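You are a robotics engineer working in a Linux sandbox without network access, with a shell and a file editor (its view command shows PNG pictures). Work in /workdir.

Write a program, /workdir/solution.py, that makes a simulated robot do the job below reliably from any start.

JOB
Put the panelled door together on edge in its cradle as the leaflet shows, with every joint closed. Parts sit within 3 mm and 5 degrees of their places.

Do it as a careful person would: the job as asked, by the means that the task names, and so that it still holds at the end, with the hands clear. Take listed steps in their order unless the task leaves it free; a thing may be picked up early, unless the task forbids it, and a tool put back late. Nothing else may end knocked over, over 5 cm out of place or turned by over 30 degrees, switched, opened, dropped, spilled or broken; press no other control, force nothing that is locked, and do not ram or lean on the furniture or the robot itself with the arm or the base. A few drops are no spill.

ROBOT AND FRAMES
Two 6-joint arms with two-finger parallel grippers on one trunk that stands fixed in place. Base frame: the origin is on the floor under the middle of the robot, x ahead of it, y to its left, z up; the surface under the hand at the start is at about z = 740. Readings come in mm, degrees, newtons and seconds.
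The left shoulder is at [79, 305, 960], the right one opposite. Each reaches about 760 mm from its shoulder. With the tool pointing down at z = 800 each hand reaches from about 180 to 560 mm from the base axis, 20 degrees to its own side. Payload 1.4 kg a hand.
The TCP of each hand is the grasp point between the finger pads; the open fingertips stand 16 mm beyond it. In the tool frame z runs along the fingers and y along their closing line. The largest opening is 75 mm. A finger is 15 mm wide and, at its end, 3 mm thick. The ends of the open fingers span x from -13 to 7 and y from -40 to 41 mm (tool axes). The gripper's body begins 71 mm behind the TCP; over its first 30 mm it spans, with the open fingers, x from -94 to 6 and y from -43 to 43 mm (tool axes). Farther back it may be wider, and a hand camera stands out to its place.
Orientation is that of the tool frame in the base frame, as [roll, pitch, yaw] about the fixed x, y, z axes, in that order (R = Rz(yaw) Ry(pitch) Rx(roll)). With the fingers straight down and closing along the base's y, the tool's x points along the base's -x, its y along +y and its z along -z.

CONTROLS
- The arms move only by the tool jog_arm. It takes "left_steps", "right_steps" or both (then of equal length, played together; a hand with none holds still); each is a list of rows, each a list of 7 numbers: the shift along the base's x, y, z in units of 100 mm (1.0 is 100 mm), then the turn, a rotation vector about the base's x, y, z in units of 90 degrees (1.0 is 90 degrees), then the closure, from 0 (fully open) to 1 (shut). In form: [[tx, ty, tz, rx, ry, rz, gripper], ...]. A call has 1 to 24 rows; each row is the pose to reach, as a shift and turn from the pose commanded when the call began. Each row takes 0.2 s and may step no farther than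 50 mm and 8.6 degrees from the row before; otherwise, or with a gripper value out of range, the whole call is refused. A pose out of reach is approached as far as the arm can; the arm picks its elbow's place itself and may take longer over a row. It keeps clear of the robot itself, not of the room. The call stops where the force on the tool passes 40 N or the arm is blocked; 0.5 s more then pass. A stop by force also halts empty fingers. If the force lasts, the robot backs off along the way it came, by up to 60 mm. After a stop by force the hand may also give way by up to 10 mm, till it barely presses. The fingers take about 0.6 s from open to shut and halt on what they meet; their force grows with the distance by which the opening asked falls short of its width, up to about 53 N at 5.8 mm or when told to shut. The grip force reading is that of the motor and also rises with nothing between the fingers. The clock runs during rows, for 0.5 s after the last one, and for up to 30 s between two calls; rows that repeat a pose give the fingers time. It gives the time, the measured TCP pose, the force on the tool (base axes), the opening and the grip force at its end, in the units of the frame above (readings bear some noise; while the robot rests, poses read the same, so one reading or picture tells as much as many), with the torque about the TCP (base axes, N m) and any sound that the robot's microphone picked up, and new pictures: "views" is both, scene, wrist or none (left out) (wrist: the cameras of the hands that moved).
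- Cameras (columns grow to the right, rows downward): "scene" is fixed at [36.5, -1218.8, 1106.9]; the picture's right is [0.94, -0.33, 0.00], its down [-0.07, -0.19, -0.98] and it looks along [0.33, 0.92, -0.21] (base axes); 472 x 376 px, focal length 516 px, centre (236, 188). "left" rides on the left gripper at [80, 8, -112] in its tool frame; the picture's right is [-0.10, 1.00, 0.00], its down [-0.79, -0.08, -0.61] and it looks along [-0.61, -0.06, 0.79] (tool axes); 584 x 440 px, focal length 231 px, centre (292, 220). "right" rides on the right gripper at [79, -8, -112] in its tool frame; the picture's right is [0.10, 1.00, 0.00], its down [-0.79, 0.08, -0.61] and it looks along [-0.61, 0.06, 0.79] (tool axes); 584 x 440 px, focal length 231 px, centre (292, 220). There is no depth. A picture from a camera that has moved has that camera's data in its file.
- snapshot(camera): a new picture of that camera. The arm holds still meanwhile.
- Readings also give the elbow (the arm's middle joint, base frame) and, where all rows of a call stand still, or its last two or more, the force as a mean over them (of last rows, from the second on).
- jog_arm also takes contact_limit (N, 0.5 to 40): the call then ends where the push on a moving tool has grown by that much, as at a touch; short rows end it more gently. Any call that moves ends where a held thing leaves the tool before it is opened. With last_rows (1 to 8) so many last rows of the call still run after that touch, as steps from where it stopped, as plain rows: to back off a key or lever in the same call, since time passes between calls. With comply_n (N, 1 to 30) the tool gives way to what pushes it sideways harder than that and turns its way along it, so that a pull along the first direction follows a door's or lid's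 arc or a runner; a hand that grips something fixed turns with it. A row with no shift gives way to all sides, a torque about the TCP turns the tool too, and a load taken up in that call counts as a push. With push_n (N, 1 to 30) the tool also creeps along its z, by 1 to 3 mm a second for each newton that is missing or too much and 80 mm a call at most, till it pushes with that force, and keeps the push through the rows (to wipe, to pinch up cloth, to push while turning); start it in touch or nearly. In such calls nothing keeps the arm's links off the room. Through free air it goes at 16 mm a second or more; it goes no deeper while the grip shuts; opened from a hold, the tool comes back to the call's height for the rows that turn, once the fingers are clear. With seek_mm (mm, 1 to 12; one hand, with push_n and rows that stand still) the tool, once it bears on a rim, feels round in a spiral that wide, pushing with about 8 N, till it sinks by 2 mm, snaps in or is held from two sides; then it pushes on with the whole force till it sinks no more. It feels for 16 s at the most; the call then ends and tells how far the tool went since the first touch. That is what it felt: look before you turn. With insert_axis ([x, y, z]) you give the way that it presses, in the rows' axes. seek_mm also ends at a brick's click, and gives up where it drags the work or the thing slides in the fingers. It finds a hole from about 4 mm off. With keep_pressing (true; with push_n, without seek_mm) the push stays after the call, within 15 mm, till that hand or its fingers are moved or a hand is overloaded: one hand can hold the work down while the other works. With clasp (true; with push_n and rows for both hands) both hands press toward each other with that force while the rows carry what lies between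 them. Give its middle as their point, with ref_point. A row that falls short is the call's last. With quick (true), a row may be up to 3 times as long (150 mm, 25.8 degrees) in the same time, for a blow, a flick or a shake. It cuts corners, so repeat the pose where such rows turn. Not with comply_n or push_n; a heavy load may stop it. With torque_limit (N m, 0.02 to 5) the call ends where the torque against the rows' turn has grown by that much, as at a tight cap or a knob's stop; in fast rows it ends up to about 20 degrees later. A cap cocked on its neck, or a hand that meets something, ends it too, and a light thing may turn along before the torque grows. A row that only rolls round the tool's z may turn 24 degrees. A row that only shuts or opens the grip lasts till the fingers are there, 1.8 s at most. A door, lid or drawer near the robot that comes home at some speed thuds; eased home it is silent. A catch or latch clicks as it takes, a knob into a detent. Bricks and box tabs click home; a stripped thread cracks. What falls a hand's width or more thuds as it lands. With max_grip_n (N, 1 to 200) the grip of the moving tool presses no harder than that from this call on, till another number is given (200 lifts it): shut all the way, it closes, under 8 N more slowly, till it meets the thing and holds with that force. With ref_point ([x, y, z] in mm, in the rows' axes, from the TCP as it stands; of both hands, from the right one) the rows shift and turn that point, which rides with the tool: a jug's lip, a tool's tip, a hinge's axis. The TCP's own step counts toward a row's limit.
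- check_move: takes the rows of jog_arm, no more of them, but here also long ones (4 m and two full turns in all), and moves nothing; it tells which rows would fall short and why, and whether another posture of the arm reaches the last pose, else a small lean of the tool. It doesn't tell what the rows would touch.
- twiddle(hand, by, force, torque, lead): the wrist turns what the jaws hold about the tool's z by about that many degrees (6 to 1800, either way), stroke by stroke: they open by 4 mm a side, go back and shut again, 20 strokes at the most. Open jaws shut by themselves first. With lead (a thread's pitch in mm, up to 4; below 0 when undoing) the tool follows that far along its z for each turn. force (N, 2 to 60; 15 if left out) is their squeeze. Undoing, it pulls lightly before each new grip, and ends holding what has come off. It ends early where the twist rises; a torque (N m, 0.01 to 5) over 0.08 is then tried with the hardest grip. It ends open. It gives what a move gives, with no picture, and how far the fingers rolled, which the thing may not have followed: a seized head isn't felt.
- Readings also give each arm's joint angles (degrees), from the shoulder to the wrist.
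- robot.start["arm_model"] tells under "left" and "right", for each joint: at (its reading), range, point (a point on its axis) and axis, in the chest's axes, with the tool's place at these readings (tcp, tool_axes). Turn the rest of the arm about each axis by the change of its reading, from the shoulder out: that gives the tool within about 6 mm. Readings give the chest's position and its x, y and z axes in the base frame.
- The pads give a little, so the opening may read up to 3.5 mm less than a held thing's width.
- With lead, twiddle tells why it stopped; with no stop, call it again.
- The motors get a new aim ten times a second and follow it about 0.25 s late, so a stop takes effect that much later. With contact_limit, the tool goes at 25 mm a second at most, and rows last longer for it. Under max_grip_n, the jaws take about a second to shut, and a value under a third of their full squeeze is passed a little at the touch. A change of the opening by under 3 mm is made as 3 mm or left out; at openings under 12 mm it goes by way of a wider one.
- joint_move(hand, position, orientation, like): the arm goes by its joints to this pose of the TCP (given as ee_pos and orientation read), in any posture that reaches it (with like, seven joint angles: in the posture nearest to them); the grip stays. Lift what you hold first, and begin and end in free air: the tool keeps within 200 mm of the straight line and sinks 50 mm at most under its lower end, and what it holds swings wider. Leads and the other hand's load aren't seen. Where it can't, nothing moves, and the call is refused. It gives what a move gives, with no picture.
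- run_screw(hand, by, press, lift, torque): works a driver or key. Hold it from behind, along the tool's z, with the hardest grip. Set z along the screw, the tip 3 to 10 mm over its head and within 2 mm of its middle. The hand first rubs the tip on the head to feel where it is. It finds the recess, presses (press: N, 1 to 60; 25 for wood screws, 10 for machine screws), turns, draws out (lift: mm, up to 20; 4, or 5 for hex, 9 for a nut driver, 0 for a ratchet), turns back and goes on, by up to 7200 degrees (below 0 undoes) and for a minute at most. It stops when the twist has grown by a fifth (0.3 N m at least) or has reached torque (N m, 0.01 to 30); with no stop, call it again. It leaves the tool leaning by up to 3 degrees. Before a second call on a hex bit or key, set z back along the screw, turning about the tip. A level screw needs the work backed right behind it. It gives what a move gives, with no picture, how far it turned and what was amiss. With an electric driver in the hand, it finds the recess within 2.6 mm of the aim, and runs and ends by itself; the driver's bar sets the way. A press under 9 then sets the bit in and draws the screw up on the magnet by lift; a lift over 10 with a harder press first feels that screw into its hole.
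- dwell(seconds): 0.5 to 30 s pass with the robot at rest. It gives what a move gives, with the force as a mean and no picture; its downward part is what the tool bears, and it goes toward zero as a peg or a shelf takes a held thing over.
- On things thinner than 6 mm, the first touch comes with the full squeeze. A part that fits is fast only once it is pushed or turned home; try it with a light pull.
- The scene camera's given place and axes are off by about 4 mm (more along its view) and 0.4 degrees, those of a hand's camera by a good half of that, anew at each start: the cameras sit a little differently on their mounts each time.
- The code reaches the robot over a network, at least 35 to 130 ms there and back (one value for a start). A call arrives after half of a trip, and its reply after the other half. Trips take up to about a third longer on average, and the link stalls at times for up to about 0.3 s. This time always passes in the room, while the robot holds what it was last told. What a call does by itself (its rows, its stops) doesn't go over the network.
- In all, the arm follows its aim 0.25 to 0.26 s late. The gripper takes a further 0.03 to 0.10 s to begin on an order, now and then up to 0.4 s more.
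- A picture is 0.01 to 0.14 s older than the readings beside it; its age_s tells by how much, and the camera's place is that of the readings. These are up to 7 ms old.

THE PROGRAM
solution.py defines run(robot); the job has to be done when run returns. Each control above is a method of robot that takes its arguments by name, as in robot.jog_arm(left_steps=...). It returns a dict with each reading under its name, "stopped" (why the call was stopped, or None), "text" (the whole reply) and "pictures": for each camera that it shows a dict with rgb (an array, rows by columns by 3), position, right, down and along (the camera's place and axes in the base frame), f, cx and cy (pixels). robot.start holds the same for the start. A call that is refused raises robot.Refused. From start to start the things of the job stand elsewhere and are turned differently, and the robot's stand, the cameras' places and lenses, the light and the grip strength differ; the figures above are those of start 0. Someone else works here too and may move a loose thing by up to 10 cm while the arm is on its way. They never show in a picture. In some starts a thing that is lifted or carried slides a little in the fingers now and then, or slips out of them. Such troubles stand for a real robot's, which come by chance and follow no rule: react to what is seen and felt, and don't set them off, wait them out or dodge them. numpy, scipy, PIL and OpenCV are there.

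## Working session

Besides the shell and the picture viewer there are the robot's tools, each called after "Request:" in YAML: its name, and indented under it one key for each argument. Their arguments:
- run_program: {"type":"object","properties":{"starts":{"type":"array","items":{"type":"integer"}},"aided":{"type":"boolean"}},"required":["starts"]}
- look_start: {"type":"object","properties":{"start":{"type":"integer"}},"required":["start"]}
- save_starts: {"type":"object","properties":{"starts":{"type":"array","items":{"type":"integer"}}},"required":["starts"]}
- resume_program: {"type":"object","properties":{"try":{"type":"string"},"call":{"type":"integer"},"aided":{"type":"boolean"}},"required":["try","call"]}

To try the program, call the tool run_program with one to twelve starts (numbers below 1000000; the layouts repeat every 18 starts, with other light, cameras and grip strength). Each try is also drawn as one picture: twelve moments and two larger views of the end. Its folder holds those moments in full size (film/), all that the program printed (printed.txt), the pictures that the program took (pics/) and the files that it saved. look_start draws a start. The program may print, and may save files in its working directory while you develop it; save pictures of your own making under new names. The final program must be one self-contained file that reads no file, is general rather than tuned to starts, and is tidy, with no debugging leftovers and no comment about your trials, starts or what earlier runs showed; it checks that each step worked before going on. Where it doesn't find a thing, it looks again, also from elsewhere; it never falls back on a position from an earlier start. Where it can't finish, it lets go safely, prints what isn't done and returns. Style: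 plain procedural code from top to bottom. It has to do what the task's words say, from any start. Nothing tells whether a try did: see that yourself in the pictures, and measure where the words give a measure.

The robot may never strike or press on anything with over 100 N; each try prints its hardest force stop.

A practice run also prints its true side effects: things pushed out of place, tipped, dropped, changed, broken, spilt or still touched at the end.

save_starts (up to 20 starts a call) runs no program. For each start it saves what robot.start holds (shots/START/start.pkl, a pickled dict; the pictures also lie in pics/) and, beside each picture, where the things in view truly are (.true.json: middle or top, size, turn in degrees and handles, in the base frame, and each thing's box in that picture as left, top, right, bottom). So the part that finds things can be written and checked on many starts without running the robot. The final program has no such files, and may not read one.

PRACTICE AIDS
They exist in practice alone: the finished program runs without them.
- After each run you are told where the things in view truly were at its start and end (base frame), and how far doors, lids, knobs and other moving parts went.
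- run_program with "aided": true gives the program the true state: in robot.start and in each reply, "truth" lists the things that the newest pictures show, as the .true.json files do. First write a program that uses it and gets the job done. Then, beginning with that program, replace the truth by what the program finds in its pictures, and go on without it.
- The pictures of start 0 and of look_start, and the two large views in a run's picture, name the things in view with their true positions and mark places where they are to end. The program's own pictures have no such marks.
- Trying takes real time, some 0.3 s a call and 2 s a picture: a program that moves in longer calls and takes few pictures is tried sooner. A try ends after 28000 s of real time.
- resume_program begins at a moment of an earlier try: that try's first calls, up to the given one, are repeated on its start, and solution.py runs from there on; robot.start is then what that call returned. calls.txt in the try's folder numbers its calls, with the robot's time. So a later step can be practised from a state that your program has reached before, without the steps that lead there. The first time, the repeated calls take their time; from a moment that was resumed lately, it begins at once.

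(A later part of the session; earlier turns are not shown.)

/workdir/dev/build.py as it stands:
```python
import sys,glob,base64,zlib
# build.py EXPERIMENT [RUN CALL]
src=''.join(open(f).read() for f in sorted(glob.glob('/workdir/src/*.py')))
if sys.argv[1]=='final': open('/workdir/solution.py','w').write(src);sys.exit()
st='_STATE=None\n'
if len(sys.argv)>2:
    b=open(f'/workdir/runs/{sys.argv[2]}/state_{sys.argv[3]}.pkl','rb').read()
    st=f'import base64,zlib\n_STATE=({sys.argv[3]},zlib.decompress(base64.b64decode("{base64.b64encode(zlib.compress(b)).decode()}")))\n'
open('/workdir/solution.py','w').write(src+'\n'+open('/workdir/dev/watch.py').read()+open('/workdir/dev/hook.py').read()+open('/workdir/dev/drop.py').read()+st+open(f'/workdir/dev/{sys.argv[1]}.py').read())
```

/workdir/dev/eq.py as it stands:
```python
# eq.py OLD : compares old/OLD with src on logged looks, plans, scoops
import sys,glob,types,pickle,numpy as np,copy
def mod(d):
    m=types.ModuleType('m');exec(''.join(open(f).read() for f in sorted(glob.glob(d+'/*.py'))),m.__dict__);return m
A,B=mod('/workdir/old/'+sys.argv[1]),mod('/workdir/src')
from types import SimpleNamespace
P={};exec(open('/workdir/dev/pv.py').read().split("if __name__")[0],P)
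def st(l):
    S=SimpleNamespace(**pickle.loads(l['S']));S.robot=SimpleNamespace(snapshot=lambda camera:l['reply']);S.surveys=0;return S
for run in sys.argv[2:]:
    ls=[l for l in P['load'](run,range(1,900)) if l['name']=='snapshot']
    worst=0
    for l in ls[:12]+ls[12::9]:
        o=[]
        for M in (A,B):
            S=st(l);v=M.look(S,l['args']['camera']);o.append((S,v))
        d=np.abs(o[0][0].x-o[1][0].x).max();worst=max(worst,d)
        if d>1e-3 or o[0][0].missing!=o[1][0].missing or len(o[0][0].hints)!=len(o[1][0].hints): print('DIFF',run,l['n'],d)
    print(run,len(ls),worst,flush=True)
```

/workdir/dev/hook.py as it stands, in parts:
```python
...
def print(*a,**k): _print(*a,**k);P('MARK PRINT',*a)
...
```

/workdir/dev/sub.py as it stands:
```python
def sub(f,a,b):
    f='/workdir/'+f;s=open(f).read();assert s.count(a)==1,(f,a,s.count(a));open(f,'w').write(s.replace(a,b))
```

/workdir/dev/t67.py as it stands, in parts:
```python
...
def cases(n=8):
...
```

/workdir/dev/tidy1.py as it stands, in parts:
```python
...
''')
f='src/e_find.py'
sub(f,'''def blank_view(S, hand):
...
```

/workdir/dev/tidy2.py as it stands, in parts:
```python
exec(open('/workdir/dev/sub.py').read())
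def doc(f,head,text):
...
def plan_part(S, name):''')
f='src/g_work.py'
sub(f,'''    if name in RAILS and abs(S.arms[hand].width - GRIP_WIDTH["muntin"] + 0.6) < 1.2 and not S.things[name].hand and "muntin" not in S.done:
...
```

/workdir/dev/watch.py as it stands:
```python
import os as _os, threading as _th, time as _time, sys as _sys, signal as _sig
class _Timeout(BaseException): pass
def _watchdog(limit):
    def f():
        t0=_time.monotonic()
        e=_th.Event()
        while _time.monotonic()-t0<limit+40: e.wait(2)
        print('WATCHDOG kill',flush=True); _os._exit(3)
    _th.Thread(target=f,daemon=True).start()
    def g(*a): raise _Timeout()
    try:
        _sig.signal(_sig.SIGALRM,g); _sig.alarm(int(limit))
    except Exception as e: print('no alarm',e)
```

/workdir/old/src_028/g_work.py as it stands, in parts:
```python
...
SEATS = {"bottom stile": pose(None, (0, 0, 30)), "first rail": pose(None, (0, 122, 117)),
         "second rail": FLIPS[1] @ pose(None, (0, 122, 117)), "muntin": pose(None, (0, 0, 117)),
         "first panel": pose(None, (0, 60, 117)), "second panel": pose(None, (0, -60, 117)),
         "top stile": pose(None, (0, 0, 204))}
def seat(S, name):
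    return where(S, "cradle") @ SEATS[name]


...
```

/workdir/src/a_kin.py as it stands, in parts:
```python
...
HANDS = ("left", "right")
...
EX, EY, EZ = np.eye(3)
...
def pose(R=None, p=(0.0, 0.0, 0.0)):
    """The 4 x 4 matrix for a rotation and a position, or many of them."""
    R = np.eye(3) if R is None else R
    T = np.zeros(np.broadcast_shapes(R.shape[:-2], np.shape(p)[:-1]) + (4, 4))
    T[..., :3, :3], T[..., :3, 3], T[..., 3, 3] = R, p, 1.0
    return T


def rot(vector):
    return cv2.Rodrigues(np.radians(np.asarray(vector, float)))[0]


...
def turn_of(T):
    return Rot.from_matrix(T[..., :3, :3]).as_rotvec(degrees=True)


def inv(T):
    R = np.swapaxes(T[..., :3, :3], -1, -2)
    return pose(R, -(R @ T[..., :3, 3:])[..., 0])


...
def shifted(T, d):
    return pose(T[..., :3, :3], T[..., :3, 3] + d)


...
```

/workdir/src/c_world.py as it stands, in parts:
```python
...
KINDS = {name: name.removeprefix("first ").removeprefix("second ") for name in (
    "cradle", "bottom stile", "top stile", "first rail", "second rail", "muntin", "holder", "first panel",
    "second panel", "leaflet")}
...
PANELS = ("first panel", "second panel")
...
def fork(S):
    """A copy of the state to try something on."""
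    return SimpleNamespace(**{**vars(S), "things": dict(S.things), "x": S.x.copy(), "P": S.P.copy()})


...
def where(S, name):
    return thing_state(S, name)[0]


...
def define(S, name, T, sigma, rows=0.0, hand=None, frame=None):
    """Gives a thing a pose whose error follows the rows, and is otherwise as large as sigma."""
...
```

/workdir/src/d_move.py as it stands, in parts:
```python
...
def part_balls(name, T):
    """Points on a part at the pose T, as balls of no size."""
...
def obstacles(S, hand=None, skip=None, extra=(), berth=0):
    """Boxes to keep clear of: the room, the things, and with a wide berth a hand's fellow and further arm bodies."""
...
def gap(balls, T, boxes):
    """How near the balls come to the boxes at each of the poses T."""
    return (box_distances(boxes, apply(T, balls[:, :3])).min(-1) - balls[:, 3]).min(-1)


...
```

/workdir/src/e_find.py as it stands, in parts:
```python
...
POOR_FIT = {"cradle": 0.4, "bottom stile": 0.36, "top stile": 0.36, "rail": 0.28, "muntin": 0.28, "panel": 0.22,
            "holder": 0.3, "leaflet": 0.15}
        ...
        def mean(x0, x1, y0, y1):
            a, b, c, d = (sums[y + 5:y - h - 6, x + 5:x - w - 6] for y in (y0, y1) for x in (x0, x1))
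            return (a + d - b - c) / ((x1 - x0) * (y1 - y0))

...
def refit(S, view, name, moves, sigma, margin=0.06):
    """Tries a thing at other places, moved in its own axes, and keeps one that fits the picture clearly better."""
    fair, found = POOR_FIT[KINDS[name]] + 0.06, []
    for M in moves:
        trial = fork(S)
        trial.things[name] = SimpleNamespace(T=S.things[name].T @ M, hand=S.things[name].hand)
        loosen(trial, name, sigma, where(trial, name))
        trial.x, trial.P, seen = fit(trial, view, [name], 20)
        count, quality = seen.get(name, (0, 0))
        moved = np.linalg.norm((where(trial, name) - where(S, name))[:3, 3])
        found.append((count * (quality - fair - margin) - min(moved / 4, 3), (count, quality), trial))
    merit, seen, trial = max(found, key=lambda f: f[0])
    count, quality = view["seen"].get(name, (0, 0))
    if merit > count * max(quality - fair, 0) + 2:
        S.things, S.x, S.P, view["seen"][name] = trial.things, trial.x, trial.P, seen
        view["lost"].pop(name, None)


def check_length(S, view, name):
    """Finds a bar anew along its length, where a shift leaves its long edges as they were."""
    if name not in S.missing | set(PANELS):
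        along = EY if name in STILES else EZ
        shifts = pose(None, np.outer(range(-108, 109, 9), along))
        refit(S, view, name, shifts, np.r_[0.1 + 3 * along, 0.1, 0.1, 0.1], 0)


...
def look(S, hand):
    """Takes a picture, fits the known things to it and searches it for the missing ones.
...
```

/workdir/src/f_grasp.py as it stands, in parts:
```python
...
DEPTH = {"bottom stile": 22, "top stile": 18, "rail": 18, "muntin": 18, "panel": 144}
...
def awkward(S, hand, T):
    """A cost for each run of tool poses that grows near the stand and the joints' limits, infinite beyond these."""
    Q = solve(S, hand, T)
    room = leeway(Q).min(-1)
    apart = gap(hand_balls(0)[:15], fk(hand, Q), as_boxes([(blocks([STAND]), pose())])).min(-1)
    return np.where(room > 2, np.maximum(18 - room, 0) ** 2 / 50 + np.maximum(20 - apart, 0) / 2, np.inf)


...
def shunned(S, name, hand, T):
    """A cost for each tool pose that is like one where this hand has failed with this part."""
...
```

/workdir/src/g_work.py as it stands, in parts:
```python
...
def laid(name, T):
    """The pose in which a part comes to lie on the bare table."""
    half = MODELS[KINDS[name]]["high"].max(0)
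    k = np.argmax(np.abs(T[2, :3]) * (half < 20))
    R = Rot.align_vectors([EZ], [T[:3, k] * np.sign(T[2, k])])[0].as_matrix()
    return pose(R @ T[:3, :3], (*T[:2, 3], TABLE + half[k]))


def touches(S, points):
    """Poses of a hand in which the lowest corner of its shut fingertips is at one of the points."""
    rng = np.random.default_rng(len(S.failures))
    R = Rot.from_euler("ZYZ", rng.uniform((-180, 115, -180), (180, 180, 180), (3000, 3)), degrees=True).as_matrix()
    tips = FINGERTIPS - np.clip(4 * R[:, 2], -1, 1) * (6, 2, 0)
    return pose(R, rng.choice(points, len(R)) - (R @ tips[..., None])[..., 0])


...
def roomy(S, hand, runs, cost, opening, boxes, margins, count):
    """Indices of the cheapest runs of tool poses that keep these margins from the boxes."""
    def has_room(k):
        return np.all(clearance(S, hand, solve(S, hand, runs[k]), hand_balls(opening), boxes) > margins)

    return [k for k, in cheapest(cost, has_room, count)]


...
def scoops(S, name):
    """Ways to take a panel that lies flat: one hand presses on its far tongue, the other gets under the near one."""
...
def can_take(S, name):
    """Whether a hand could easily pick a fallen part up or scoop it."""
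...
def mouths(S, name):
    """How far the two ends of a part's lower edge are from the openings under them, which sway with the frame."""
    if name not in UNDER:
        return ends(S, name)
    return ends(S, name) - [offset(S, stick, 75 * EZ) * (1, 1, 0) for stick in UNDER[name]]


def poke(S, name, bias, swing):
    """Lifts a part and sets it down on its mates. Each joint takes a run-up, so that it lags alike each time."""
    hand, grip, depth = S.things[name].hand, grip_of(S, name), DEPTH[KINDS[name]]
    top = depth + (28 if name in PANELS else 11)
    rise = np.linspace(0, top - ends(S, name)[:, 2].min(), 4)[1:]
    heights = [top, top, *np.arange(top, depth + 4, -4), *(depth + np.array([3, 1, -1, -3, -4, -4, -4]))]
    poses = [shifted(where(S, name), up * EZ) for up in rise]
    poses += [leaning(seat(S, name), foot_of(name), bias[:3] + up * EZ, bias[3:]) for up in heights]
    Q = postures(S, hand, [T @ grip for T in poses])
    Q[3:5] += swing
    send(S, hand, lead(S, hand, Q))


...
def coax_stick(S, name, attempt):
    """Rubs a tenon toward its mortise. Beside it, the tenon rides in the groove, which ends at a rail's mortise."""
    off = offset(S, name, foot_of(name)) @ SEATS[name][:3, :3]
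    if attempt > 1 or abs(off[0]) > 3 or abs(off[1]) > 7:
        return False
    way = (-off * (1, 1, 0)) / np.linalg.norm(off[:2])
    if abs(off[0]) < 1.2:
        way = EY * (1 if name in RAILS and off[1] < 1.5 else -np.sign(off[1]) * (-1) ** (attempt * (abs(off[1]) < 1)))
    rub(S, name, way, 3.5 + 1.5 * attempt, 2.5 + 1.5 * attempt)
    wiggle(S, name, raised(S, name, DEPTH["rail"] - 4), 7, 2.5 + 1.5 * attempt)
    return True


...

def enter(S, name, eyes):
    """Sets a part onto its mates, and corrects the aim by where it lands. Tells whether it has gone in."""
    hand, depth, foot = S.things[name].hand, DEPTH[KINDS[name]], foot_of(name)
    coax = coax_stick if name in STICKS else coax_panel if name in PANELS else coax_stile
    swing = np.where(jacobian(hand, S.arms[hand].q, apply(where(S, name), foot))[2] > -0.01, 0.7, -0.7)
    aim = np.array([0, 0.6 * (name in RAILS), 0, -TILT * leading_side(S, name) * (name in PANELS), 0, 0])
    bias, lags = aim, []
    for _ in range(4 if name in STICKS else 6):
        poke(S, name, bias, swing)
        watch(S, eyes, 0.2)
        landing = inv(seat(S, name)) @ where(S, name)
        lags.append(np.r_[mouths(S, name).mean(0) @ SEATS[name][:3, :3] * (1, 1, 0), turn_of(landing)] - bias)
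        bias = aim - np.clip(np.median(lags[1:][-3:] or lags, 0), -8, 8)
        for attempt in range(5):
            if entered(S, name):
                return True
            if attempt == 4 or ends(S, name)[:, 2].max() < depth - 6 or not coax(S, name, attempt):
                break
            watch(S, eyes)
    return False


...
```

View /workdir/dev/s1.png

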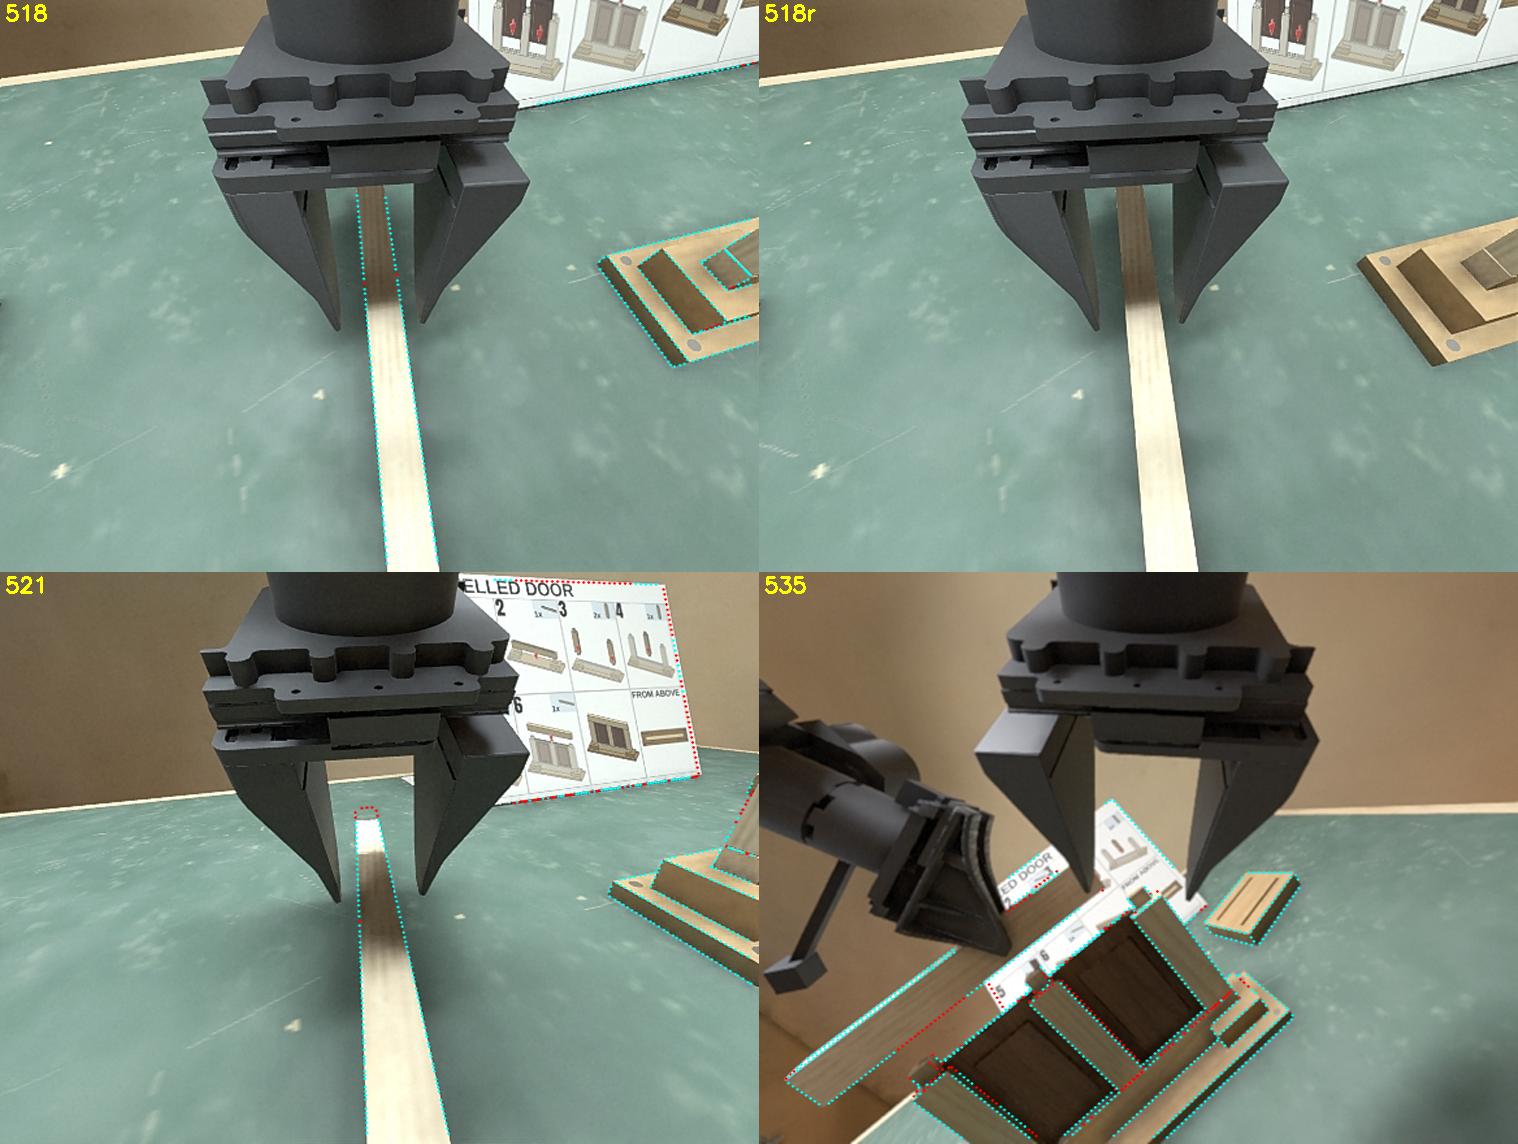

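View /workdir/dev/s.png

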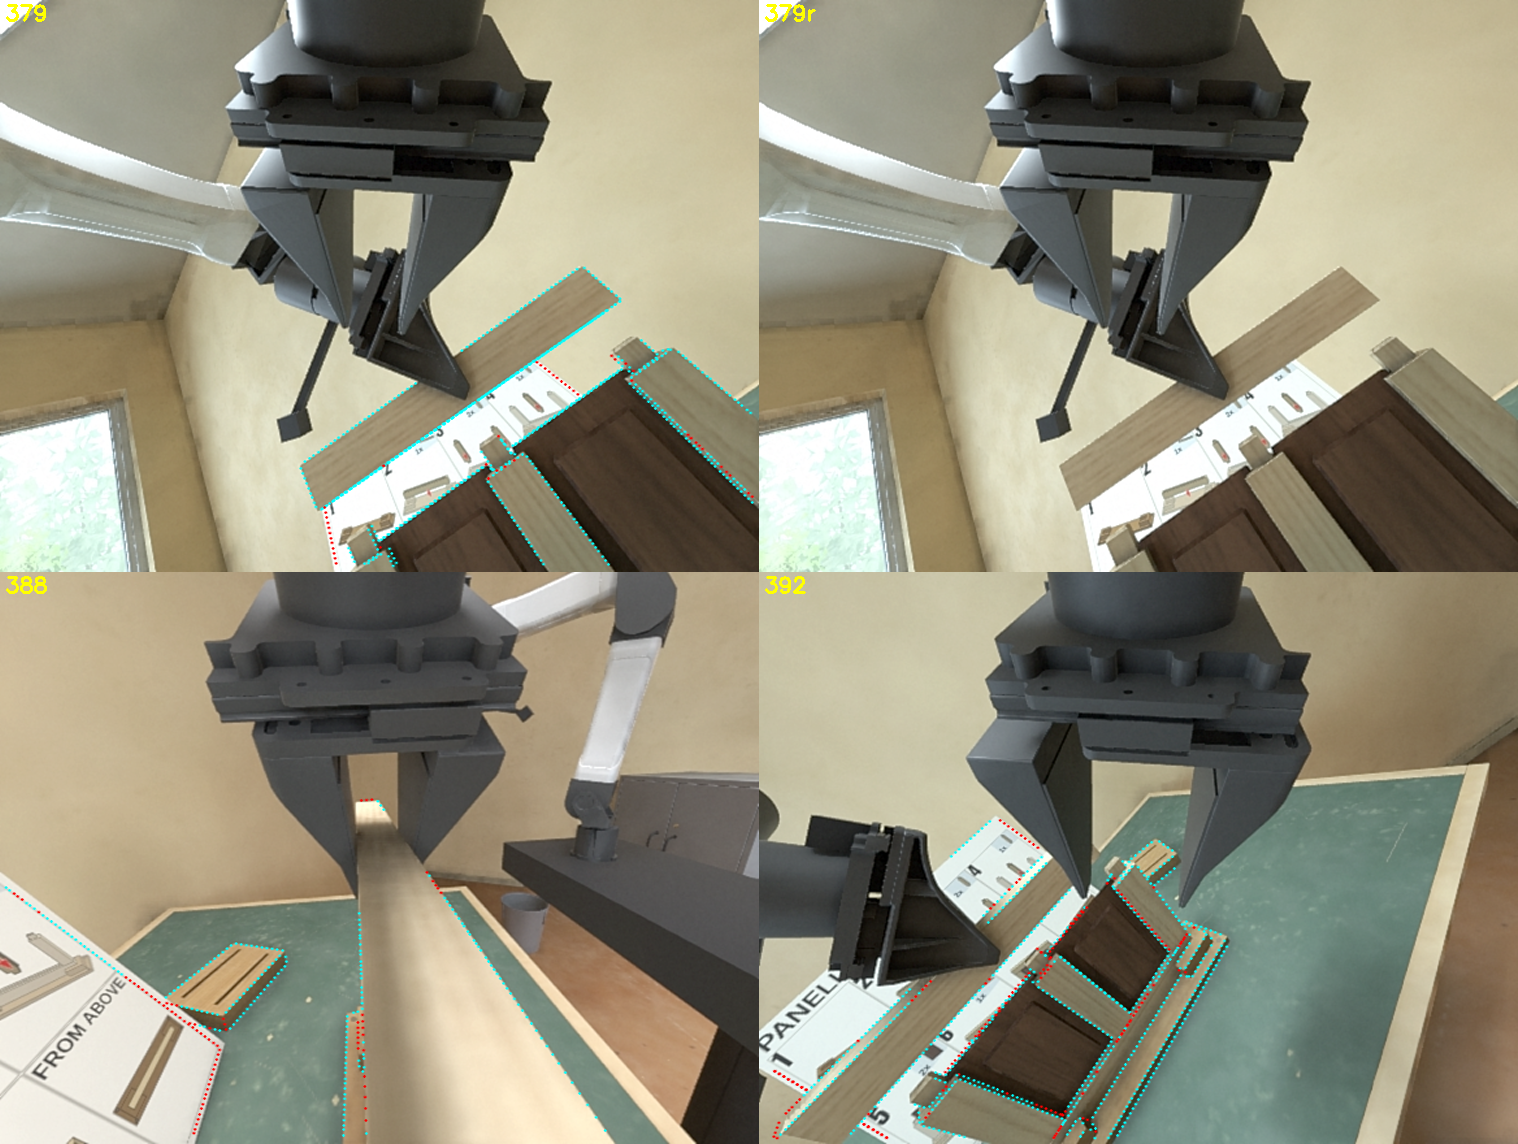

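```bash
cd /workdir; grep -H REFIT runs/04[049]*/out.txt runs/050*/out.txt | python3 -c "
import sys,re,numpy as np
n=0;o=[]
for l in sys.stdin:
    m=re.search(r'runs/\d+_start(\d+)/out.txt:\[(\d+)\] REFIT (.+?) (\d\.\d\d)>(\d\.\d\d) \[(.*?)\] \[(.*?)\]',l);n+=1
    a,b=float(m[4]),float(m[5]);d=np.array(m[6].split(),float);t=np.array(m[7].split(),float)
    if b<a+.035: o.append(f'{m[1]}:{m[2]} {m[3][:3]+m[3][-3:]} {a}>{b} {np.abs(d).max():.0f}/{np.abs(t).max():.0f}')
print(n,len(o));print(' | '.join(o))
"
```

```text
354 131
132:33 botile 0.82>0.83 0/0 | 132:66 botile 0.5>0.52 1/0 | 133:86 firail 0.65>0.68 0/0 | 133:611 topile 0.56>0.58 0/0 | 133:630 topile 0.49>0.51 0/0 | 134:32 botile 0.86>0.87 1/0 | 134:67 botile 0.57>0.6 0/0 | 134:131 firail 0.5>0.52 0/0 | 134:132 firail 0.45>0.48 0/0 | 134:135 firail 0.5>0.53 0/0 | 134:151 firail 0.5>0.51 0/0 | 134:166 firail 0.37>0.4 1/0 | 134:167 firail 0.52>0.54 0/0 | 134:177 firail 0.38>0.39 0/0 | 134:178 firail 0.41>0.44 0/0 | 134:188 firail 0.37>0.39 0/0 | 134:192 firail 0.38>0.41 1/0 | 134:195 firail 0.37>0.39 0/0 | 134:203 firail 0.36>0.38 1/0 | 134:212 firail 0.34>0.37 0/0 | 134:213 firail 0.5>0.53 1/0 | 134:217 firail 0.44>0.47 1/0 | 134:223 firail 0.36>0.39 1/0 | 134:240 firail 0.34>0.37 1/0 | 135:597 topile 0.95>0.97 8/0 | 136:32 botile 0.92>0.93 0/0 | 136:192 secail 0.84>0.86 0/0 | 137:31 botile 0.9>0.91 0/0 | 137:34 botile 0.83>0.84 0/0 | 137:101 firail 0.57>0.6 0/0 | 137:205 muntin 0.63>0.64 0/0 | 137:445 topile 0.82>0.85 0/0 | 138:36 botile 0.8>0.82 0/0 | 138:86 botile 0.56>0.57 0/0 | 138:91 botile 0.58>0.58 0/0 | 138:103 firail 0.82>0.83 0/0 | 138:514 topile 0.98>1.0 0/0 | 139:169 secail 0.85>0.87 0/0 | 139:241 muntin 0.93>0.94 0/0 | 141:33 botile 0.94>0.95 0/0 | 141:98 firail 0.6>0.62 0/0 | 141:623 topile 0.91>0.92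 1/0 | 141:645 topile 0.58>0.58 0/0 | 141:654 topile 0.58>0.59 0/0 | 141:664 topile 0.56>0.57 0/0 | 141:667 topile 0.57>0.59 0/0 | 141:674 topile 0.54>0.55 0/0 | 141:761 topile 0.55>0.57 0/0 | 141:803 topile 0.51>0.53 0/0 | 142:75 botile 0.43>0.46 1/0 | 142:211 muntin 0.98>1.0 0/0 | 142:421 topile 0.59>0.61 0/0 | 143:282 muntin 0.49>0.52 0/0 | 144:341 botile 0.68>0.7 0/0 | 144:347 botile 0.49>0.5 0/0 | 144:381 botile 0.52>0.55 1/0 | 144:871 topile 0.69>0.71 0/0 | 145:84 botile 0.68>0.7 0/0 | 145:105 botile 0.5>0.51 0/0 | 145:160 secail 0.79>0.8 0/0 | 145:228 muntin 0.42>0.44 1/0 | 145:232 muntin 0.36>0.37 1/0 | 145:461 topile 1.02>1.03 1/0 | 146:143 firail 0.41>0.42 0/0 | 146:200 secail 0.59>0.62 0/0 | 147:94 firail 0.81>0.83 0/0 | 148:73 botile 0.47>0.49 0/0 | 148:99 firail 0.68>0.71 0/0 | 148:408 topile 0.55>0.57 0/0 | 149:65 botile 0.57>0.59 0/0 | 149:90 firail 0.81>0.83 0/0 | 149:134 secail 0.62>0.65 0/0 | 149:185 muntin 0.82>0.85 0/0 | 149:474 topile 0.57>0.58 0/0 | 150:37 botile 0.73>0.75 1/0 | 150:67 botile 0.59>0.61 1/0 | 150:68 botile 0.43>0.45 0/0 | 150:132 secail 0.77>0.79 0/0 | 150:460 topile 0.51>0.54 0/0 | 150:463 topile 0.53>0.55 0/0 | 151:45 botile 0.86>0.87 0/0 | 151:689 topile 0.89>0.92 0/0 | 151:692 topile 0.79>0.82 0/0 | 151:702 topile 0.64>0.66 0/0 | 151:713 topile 0.5>0.53 0/0 | 152:35 botile 0.87>0.87 11/0 | 152:110 botile 0.5>0.52 1/0 | 152:136 botile 0.46>0.48 0/0 | 153:73 botile 0.6>0.62 0/0 | 153:758 topile 0.47>0.48 0/0 | 153:907 topile 0.41>0.44 1/0 | 153:910 topile 0.45>0.47 0/0 | 153:1314 topile 0.59>0.62 0/0 | 154:31 botile 0.84>0.79 33/2 | 154:81 botile 0.55>0.57 0/0 | 154:208 muntin 0.99>1.01 0/0 | 154:247 muntin 0.52>0.55 3/0 | 156:109 firail 0.5>0.53 0/0 | 156:132 secail 0.82>0.85 0/0 | 156:600 topile 0.52>0.55 0/0 | 157:83 botile 0.73>0.74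 0/0 | 157:170 firail 0.4>0.42 0/0 | 157:456 topile 0.52>0.55 0/0 | 157:471 topile 0.54>0.57 0/0 | 157:483 topile 0.49>0.52 0/0 | 158:379 topile 0.66>0.57 36/0 | 158:392 topile 0.57>0.59 27/0 | 159:84 firail 0.88>0.9 0/0 | 159:95 firail 0.61>0.64 0/0 | 159:392 topile 0.46>0.48 0/0 | 160:45 botile 0.63>0.64 0/0 | 160:303 muntin 0.52>0.54 0/0 | 160:518 topile 1.0>1.0 46/2 | 160:548 topile 0.49>0.51 0/0 | 161:466 topile 0.62>0.64 0/0 | 162:229 muntin 0.48>0.51 0/0 | 162:236 muntin 0.49>0.51 2/0 | 162:430 topile 0.61>0.63 0/0 | 162:447 topile 0.56>0.58 0/0 | 163:32 botile 0.89>0.92 1/0 | 163:338 topile 0.6>0.62 0/0 | 163:338 topile 0.62>0.64 0/0 | 163:341 topile 0.58>0.61 0/0 | 164:586 topile 0.56>0.58 0/0 | 165:106 firail 0.9>0.92 0/0 | 166:34 botile 0.92>0.93 0/0 | 166:81 botile 0.45>0.48 0/0 | 166:151 firail 0.75>0.78 0/0 | 166:230 secail 0.69>0.71 0/0 | 167:119 firail 0.55>0.57 0/0 | 167:214 muntin 0.62>0.65 0/0
```

```bash
cd /workdir; python3 - <<'E'
exec(open('dev/sub.py').read())
sub('src/e_find.py','''    fair, found = POOR_FIT[KINDS[name]] + 0.06, []
    for M in moves:
''','''    fair, found = POOR_FIT[KINDS[name]] + 0.06, []
    old_count, old_quality = view["seen"].get(name, (0, 0))
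    for M in moves:
''')
sub('src/e_find.py','''        found.append((count * (quality - fair - margin) - min(moved / 4, 3), (count, quality), trial))
    merit, seen, trial = max(found, key=lambda f: f[0])
    count, quality = view["seen"].get(name, (0, 0))
    if merit > count * max(quality - fair, 0) + 2:
        S.things, S.x, S.P, view["seen"][name] = trial.things, trial.x, trial.P, seen
''','''        merit = count * (quality - fair - margin) - min(moved / 4, 3)
        if merit > old_count * max(old_quality - fair, 0) + 2 and quality > old_quality + 0.01:
            found.append((merit, seen[name], trial))
    if found:
        _, view["seen"][name], trial = max(found, key=lambda f: f[0])
        S.things, S.x, S.P = trial.things, trial.x, trial.P
''')
E
cat > dev/t81.py <<'E'
# replays every logged look that was followed by a large refit, old against new
import re
sys_args=__import__('sys').argv[:]
exec(open('/workdir/dev/eq.py').read().split('for run in')[0])
for f in sorted(sum((glob.glob(f'/workdir/runs/{p}/out.txt') for p in sys.argv[2:]),[])):
    run=f.split('/')[-2];cases={};lines=open(f).read().split('\n');looked=set()
    for l in lines:
        m=re.match(r'\[(\d+)\] look',l)
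        if m: looked.add(int(m[1]))
        m=re.match(r'\[(\d+)\] REFIT (.+?) (\d\.\d\d)>(\d\.\d\d) \[(.*?)\] \[(.*?)\]',l)
        if m and np.abs(np.array(m[5].split(),float)).max()>5 and float(m[4])<float(m[3])+.12: cases[int(m[1])]=(m[2],int(m[1]) in looked)
    for l in P['load'](run,cases) if cases else ():
        name,after=cases[l['n']];o=[]
        for M in (A,B):
            S=st(l);T=M.where(S,name);v=M.look(S,l['args']['camera'])
            if after and name in M.STICKS+M.STILES: M.check_length(S,v,name)
            o.append('%s %d/%.2f'%((M.inv(T)@M.where(S,name))[:3,3].round(0),*v['seen'].get(name,(0,0))))
        print(run[-3:],l['n'],name,'SAME '+o[0] if o[0]==o[1] else ' | '.join(o),flush=True)
E
timeout 550 python3 dev/t81.py src_tidy '044*' '049*' '050*'
```

```text
132 67 bottom stile SAME [ 0. -1.  0.] 156/0.68
132 486 top stile SAME [ 0. 16.  0.] 133/0.63
133 122 first rail SAME [ 5. -0.  0.] 74/0.74
133 583 top stile SAME [ 1.  0. -0.] 226/0.61
133 605 top stile SAME [-0.  6.  0.] 103/0.59
134 278 first rail SAME [-1. -1. 17.] 231/0.38
134 317 first rail SAME [ -0.  -1. -19.] 214/0.57
135 597 top stile SAME [-1. -8.  0.] 144/0.97
138 30 bottom stile SAME [ 4. -8.  0.] 269/0.86
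138 33 bottom stile SAME [ 6. 24. -0.] 218/0.81
138 82 bottom stile SAME [ 0. -0.  1.] 168/0.66
139 599 top stile SAME [0. 8. 0.] 119/0.65
142 74 bottom stile SAME [1. 0. 1.] 173/0.62
142 79 bottom stile SAME [-0.  1.  0.] 172/0.64
143 81 bottom stile SAME [ 0. -1.  0.] 207/0.64
145 78 bottom stile SAME [ 0. -1. -0.] 175/0.52
150 6 cradle SAME [-7.  4.  0.] 223/0.58
151 57 bottom stile SAME [ 0.  7. -0.] 179/0.70
151 705 top stile SAME [ -1. -45.   0.] 117/0.54
151 718 top stile SAME [ 0. 17. -0.] 116/0.57
152 35 bottom stile [  0. -11.   0.] 287/0.87 | [-0. -0.  0.] 229/0.87
153 607 top stile SAME [ -0. -24.   0.] 136/0.55
153 670 top stile SAME [-0. 10. -0.] 109/0.60
154 31 bottom stile [  1. -33.   0.] 272/0.79 | [-0. -0.  0.] 211/0.84
156 43 bottom stile SAME [-0. 29. -0.] 179/0.68
158 379 top stile [  1. -36.   0.] 272/0.57 | [ 0. -0.  0.] 115/0.66
158 392 top stile SAME [ 0. 25. -0.] 145/0.59
158 395 top stile SAME [ 0. -5. -0.] 126/0.64
160 518 top stile [ -7. -46.   0.] 174/1.00 | [-0.  0. -0.] 115/1.00
160 535 top stile SAME [ 1. 38.  0.] 142/0.56
```

```bash
cd /workdir; cat > dev/t82.py <<'E'
import re,glob,sys,numpy as np
for f in sorted(sum((glob.glob(f'/workdir/runs/{p}/out.txt') for p in sys.argv[1:]),[])):
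    name=None;pk=False;o=[]
    for l in open(f):
        m=re.search(r'MARK fetched (\w+ ?\w*?) t=',l)
        if m: name=m[1].split()[-1]
        if '] poke' in l: pk=True
        elif '   watch' in l and pk:
            pk=False;d=[float(a) for a in re.search(r'd=(\S+) (\S+) (\S+)',l).groups()];t=[float(a) for a in re.search(r' t=(\S+) (\S+) (\S+)',l).groups()]
            half={'panel':50,'stile':122}.get(name,0);dep=144 if name=='panel' else 18
            h=d[2]-dep-abs(np.radians(t[0]))*half
            if h>2 and not '160' in f: o.append('%s%s h%.0f (%.0f,%.0f) Fz%s'%(name[0],l.split()[0],h,d[0],d[1],re.search(r'F=\S+ \S+ (\S+)',l)[1]))
    if o: print(f.split('/')[-2][-3:],' | '.join(o))
E
python3 dev/t82.py '040*' '044*' '049*' '050*'
```

```text
120 p[278] h14 (11,-4) Fz7
122 p[316] h7 (2,0) Fz2 | p[356] h7 (2,-2) Fz2 | p[381] h5 (1,-1) Fz2 | p[409] h3 (0,-0) Fz2
123 p[384] h3 (12,8) Fz1
125 p[320] h13 (3,-0) Fz6 | p[323] h14 (3,-1) Fz5
130 p[364] h7 (-0,3) Fz6
131 p[342] h18 (10,0) Fz5
141 r[104] h5 (4,0) Fz2 | r[107] h7 (1,2) Fz2 | p[458] h18 (14,-2) Fz7 | s[710] h3 (2,0) Fz10
143 p[320] h2 (2,1) Fz3
144 p[689] h12 (13,-2) Fz6
145 p[333] h12 (7,-3) Fz5
147 p[291] h12 (7,-3) Fz6 | p[294] h7 (4,-4) Fz5 | p[400] h11 (10,8) Fz5 | p[403] h5 (-6,-4) Fz1 | p[406] h6 (0,-3) Fz1 | p[445] h10 (8,10) Fz6 | p[448] h2 (-4,-4) Fz1 | p[451] h18 (13,-2) Fz6
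152 p[477] h4 (-3,5) Fz2 | p[504] h9 (5,-2) Fz2 | p[507] h4 (1,-4) Fz1
153 p[393] h7 (10,-6) Fz7
154 p[586] h16 (4,1) Fz6
156 p[345] h14 (11,-3) Fz5
157 r[213] h2 (-0,5) Fz2 | p[402] h18 (10,-5) Fz8
158 p[320] h2 (-1,2) Fz2
159 p[291] h11 (6,-2) Fz5
161 r[105] h3 (-4,4) Fz2
162 r[133] h3 (-1,4) Fz2 | p[279] h2 (2,4) Fz4
165 p[327] h4 (-0,4) Fz5
167 m[217] h3 (-2,6) Fz2 | m[224] h2 (-2,2) Fz2 | p[427] h7 (-0,3) Fz3
```

```bash
cd /workdir; python3 - <<'E'
exec(open('dev/sub.py').read())
f='src/g_work.py'
sub(f,'''    top = depth + (28 if name in PANELS else 11)
''','''    top, bottom = depth + (28 if name in PANELS else 11), depth - 4 + bias[2]
''')
sub(f,'''*(depth + np.array([3, 1, -1, -3, -4, -4, -4]))]''','''*np.arange(depth + 3, bottom, -2), *[bottom] * 3]''')
sub(f,'''bias[:3] + up * EZ, bias[3:])''','''(*bias[:2], up), bias[3:])''')
sub(f,'''    if attempt > 1 or abs(off[0]) > 3 or abs(off[1]) > 7:''','''    if attempt > 1 or np.any(np.abs(off) > (3, 7, DEPTH["rail"] + 3)):''')
sub(f,'''        landing = inv(seat(S, name)) @ where(S, name)
        lags.append(np.r_[mouths(S, name).mean(0) @ SEATS[name][:3, :3] * (1, 1, 0), turn_of(landing)] - bias)
        bias = aim - np.clip(np.median(lags[1:][-3:] or lags, 0), -8, 8)
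''','''        lags.append(landing(S, name) - bias)
        bias = aim - np.clip(np.median(lags[1:][-3:] or lags, 0), -9, 9)
''')
sub(f,'''def enter(S, name, eyes):''','''def landing(S, name):
    """The shift and turn by which a part has missed its openings. The height counts only if it hangs in the air."""
    off = mouths(S, name) @ SEATS[name][:3, :3]
    hover = off[:, 2].min() - DEPTH[KINDS[name]]
    return np.r_[off.mean(0)[:2], hover + 2 if 1.5 < hover < 10 else 0, turn_of(inv(seat(S, name)) @ where(S, name))]


def enter(S, name, eyes):''')
E
cat dev/t67.py; cat dev/ex20.py; cat dev/drop.py
```

```text
# scoop feasibility benchmark: t67.py [drag]
exec(open('/workdir/dev/base.py').read())
import re
cv2.setNumThreads(1)
def cases(n=8):
    for s in range(120,132):
        c=re.search(r'\[(\d+)\] MARK checked 4',open(f'/workdir/runs/040_start{s}/out.txt').read())[1]
        S0=SimpleNamespace(**pickle.load(open(f'/workdir/runs/040_start{s}/state_{c}.pkl','rb')));rng=np.random.default_rng(s);name='first panel';k=0
        S0.in_holder=S0.in_holder-{name};S0.fallen={name};boxes=obstacles(S0,skip=name)
        while k<n:
            a=rng.random();p=(a*where(S0,'holder')[:2,3]+(1-a)*seat(S0,name)[:2,3])+rng.normal(size=2)*(70,50)
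            T=pose(rot(rng.uniform(0,180)*EZ)@rot(90*EY),(*p,745.5))
            if gap(part_balls(name,T),pose(None,8*EZ),boxes)<1 or p[0]<230: continue
            S=fork(S0);define(S,name,T,.1);k+=1
            yield s,S,name
if __name__=='__main__':
    res=[];t=time.time()
    for i,(s,S,name) in enumerate(cases()):
        if len(sys.argv)>2 and i%2!=int(sys.argv[2]): continue
        T=where(S,name);ok=any(scoops(S,name));d=None
        if not ok and 'drag' in sys.argv: d=next(drag_ways(S,name,T[:3,3]+5.5*EZ),None)
        res.append((ok,d is not None))
        if not ok: print(i,s,T[:2,3].round(0),'rel',(T[:2,3]-where(S,'cradle')[:2,3]).round(0),'long dir',T[:2,2].round(1),'drag',None if d is None else d[2][:2].round(0),flush=True)
    print('direct %.2f drag %.2f'%tuple(np.mean(res,0)),len(res),time.time()-t)
_G.drops={n:1 for n in PANELS}

# forced drops
_G.drops={};_G.armed=None;_G.open=None
_SpyGet=_Spy.__getattr__
def _get(s,n):
    f=_SpyGet(s,n)
    def g(**k):
        if n=='jog_arm' and _G.open:
            for h in HANDS:
                for r in k.get(h+'_steps',[])[-4:]: r[6]=_G.open
        r=f(**k)
        for t in r.get('truth') or []: _G.truth[(t['name'],round(t['centre'][0]/30),round(t['centre'][1]/30))]=(_G.calls,t)
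        return r
    return g
_Spy.__getattr__=_get;_G.truth={};_G.rng=None
_move1=move
def move(S,hand,Q):
    arm=S.arms[hand]
    if _G.rng is None: _G.rng=np.random.default_rng(int(np.asarray((S.robot.start.get('pictures') or {}).get('left',{}).get('rgb',0)).sum()))
    if arm.holds and _G.armed==arm.holds and _G.drops.get(arm.holds,0)>0 and len(Q)>7:
        _G.drops[arm.holds]-=1;_G.armed=None
        k=min(_G.rng.integers(6,14),len(Q));_G.open=max(1-(arm.width+14)/75,0.001)
        send(S,hand,lead(S,hand,np.array(Q[:k])));_G.open=None
        P('MARK DROP',arm.holds,where(S,arm.holds)[:3,3].round(0))
        set_fingers(S,hand,0)
    _move1(S,hand,Q)
def _arm(S,r,n): _G.armed=n
_wrap('fetch',_arm)
def _truth(S,n):
    p=where(S,n)[:3,3];c=[(np.linalg.norm(p-t['centre']),t) for k,t in _G.truth.values() if k>_G.calls-4 and KINDS[n].split()[-1] in t['name']]
    if not c: return ''
    d,t=min(c,key=lambda a:a[0]);return 'truth off %.1f tilt %s'%(d,t.get('tilt'))
_wrap('best_pose',lambda S,r,v,n,*a:P('best',n,len(v),r[0][:3,3].round(0),r[0][2,:3].round(2),'q%.2f'%r[1]))
_wrap('track_down',lambda S,r,n:P('MARK tracked',n,n not in S.missing,where(S,n)[:3,3].round(0),where(S,n)[2,:3].round(2),_truth(S,n)))
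_wrap('drag',lambda S,r,n:P('MARK dragged',n,r,where(S,n)[:3,3].round(0)))
_wrap('inspect',lambda S,r,n:P('inspected',n,'%.2f'%r,where(S,n)[2,:3].round(2)))
_wrap('scoop',lambda S,r,n:P('MARK scooped',n,r,S.things[n].hand,where(S,n)[:3,3].round(0)))
_wrap('bear',lambda S,r,h,ps,F,p:S.arms[h].holds or P('bear',h,np.round(F,1),force(S,h)))
```

```bash
cd /workdir; export OMP_NUM_THREADS=1 OPENBLAS_NUM_THREADS=1; (timeout 560 python3 dev/t67.py drag 0 > /tmp/a0.txt &  timeout 560 python3 dev/t67.py drag 1 > /tmp/a1.txt; wait); grep -h None /tmp/a0.txt /tmp/a1.txt; tail -qn1 /tmp/a0.txt /tmp/a1.txt
```

```text
0 120 [ 599. -139.] rel [ 140. -150.] long dir [0.9 0.4] drag None
2 120 [ 583. -153.] rel [ 124. -164.] long dir [1.  0.3] drag None
6 120 [ 609. -113.] rel [ 149. -124.] long dir [0.8 0.6] drag None
8 121 [ 488. -134.] rel [ 123. -101.] long dir [0.3 0.9] drag None
10 121 [ 566. -360.] rel [ 200. -328.] long dir [0.2 1. ] drag None
12 121 [ 590. -299.] rel [ 224. -267.] long dir [-0.7  0.7] drag None
14 121 [ 240. -150.] rel [-125. -117.] long dir [0.4 0.9] drag None
20 122 [585. -14.] rel [115. -80.] long dir [-0.2  1. ] drag None
34 124 [534.  51.] rel [131. -62.] long dir [-0.7  0.7] drag None
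42 125 [660. -76.] rel [ 291. -198.] long dir [-0.2  1. ] drag None
44 125 [ 677. -130.] rel [ 308. -251.] long dir [-0.3  0.9] drag None
54 126 [600. -75.] rel [139. -53.] long dir [-0.8  0.6] drag None
60 127 [ 623. -272.] rel [ 245. -343.] long dir [-0.2  1. ] drag None
66 128 [595. -19.] rel [ 124. -103.] long dir [-0.3  1. ] drag None
68 128 [615. -96.] rel [ 144. -181.] long dir [-0.7  0.7] drag None
76 129 [ 540. -266.] rel [  63. -233.] long dir [0.5 0.9] drag None
84 130 [703. -35.] rel [ 288. -214.] long dir [0.9 0.5] drag None
86 130 [682. -93.] rel [ 267. -272.] long dir [-0.5  0.9] drag None
88 131 [629.  60.] rel [ 157. -108.] long dir [-0.4  0.9] drag None
92 131 [624.  72.] rel [152. -96.] long dir [-0.6  0.8] drag None
94 131 [629. 153.] rel [157. -15.] long dir [-1.   0.2] drag None
1 120 [ 783. -344.] rel [ 324. -355.] long dir [0.6 0.8] drag None
7 120 [580.  24.] rel [120.  13.] long dir [-1.   0.1] drag None
15 121 [ 537. -269.] rel [ 172. -236.] long dir [-0.3  1. ] drag None
21 122 [ 864. -210.] rel [ 394. -276.] long dir [-0.5  0.9] drag None
29 123 [558.  86.] rel [146. -34.] long dir [-0.2  1. ] drag None
31 123 [560.  73.] rel [148. -48.] long dir [0.2 1. ] drag None
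49 126 [ 628. -156.] rel [ 167. -134.] long dir [-0.4  0.9] drag None
55 126 [ 596. -126.] rel [ 135. -103.] long dir [0.4 0.9] drag None
83 130 [669. -32.] rel [ 254. -211.] long dir [-0.6  0.8] drag None
85 130 [531.  53.] rel [ 117. -126.] long dir [0.3 1. ] drag None
87 130 [589.  54.] rel [ 174. -125.] long dir [-1.   0.2] drag None
89 131 [652. 141.] rel [180. -27.] long dir [-0.1  1. ] drag None
91 131 [638.  43.] rel [ 166. -125.] long dir [0.3 0.9] drag None
95 131 [615. 107.] rel [143. -61.] long dir [-1.   0.3] drag None
direct 0.40 drag 0.17 48 214.5049331188202
direct 0.46 drag 0.25 48 224.24763250350952
```

```bash
cd /workdir; cat > dev/t83.py <<'E'
exec(open('/workdir/dev/t67.py').read().split("if __name__")[0])
def spokes(lengths):
    return [length * rot(angle * EZ) @ EX for length, angle in product(lengths, range(0, 360, 20))]

def best_drag(S, name, tips):
    T, boxes, starts = where(S, name), obstacles(S, skip=name), touches(S, [tips])

    def clear(a, b):
        room = gap(part_balls(name, T), pose(None, np.linspace(a, b, 9) + 4 * EZ), boxes)
        return room.min() >= min(room[0] - 1, 2) and T[0, 3] + b[0] >= min(S.front + 40, T[0, 3])

    @cache
    def good(*shift):
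        trial = fork(S)
        define(trial, name, laid(name, shifted(T, shift)), 0.1)
        return gap(part_balls(name, where(trial, name)), pose(None, 8 * EZ), boxes) >= 6 and can_take(trial, name)

    @cache
    def dragger(*way):
        poses = shifted(starts[:, None], np.vstack([np.linspace(0, way, 5) + 10 * EZ, 45 * EZ, way + 45 * EZ]))
        options = []
        for hand in HANDS:
            cost = awkward(S, hand, poses) + shunned(S, name, hand, starts) + 4 * starts[:, 2, 2]
            options += [(cost[k], hand, k) for k in roomy(S, hand, poses, cost, 0, boxes, 6, 1)]
        return min(options, default=None)

    ways = [way for way in spokes((45, 80, 120, 170, 230)) if clear(0 * way, way)]
    straight = (way for way in ways if good(*way))
    bent = (way for onward in spokes((90, 160, 240)) for way in ways
            if dragger(*way) and clear(way, way + onward) and good(*np.round((way + onward) / 40) * 40))
    for n,g in enumerate((straight,bent)):
      for way in g:
        if dragger(*way):
            _, hand, k = dragger(*way)
            return hand, starts[k], way, n
    return None, sum(bool(dragger(*w)) for w in ways)
bad=[0,2,6,8,10,12,14,20,34,42,44,54,60,66,68,76,84,86,88,92,94,1,7,15,21,29,31,49,55,83,85,87,89,91,95]
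for i,(s,S,name) in enumerate(cases()):
    if i not in bad[int(sys.argv[1])::2]: continue
    t=time.time();o=[];T0=where(S,name)
    for leg in range(4):
        T=where(S,name)
        if any(scoops(S,name)): o.append('SCOOP');break
        d=best_drag(S,name,T[:3,3]+5.5*EZ)
        if d[0] is None: o.append('none(%d)'%d[1]);break
        o.append('%s%d%s'%(d[0][0],d[3],d[2][:2].round(0)));define(S,name,shifted(T,d[2]),.1)
    print(i,s,T0[:2,3].round(0),' '.join(o),'%.0fs'%(time.time()-t),flush=True)
E
export OMP_NUM_THREADS=1 OPENBLAS_NUM_THREADS=1; (timeout 1500 python3 dev/t83.py 0 > /tmp/a0.txt 2>&1 &  timeout 1500 python3 dev/t83.py 1 > /tmp/a1.txt 2>&1 &) ; python3 dev/build.py ex11; timeout 250 python3 dev/mock2.py 5 | tail -1; awk 'length>120' src/*.py; cat /tmp/a0.txt
```

```text
The door is together.
0 120 [ 599. -139.] none(1) 4s
6 120 [ 609. -113.] none(0) 1s
7 120 [580.  24.] none(4) 7s
```

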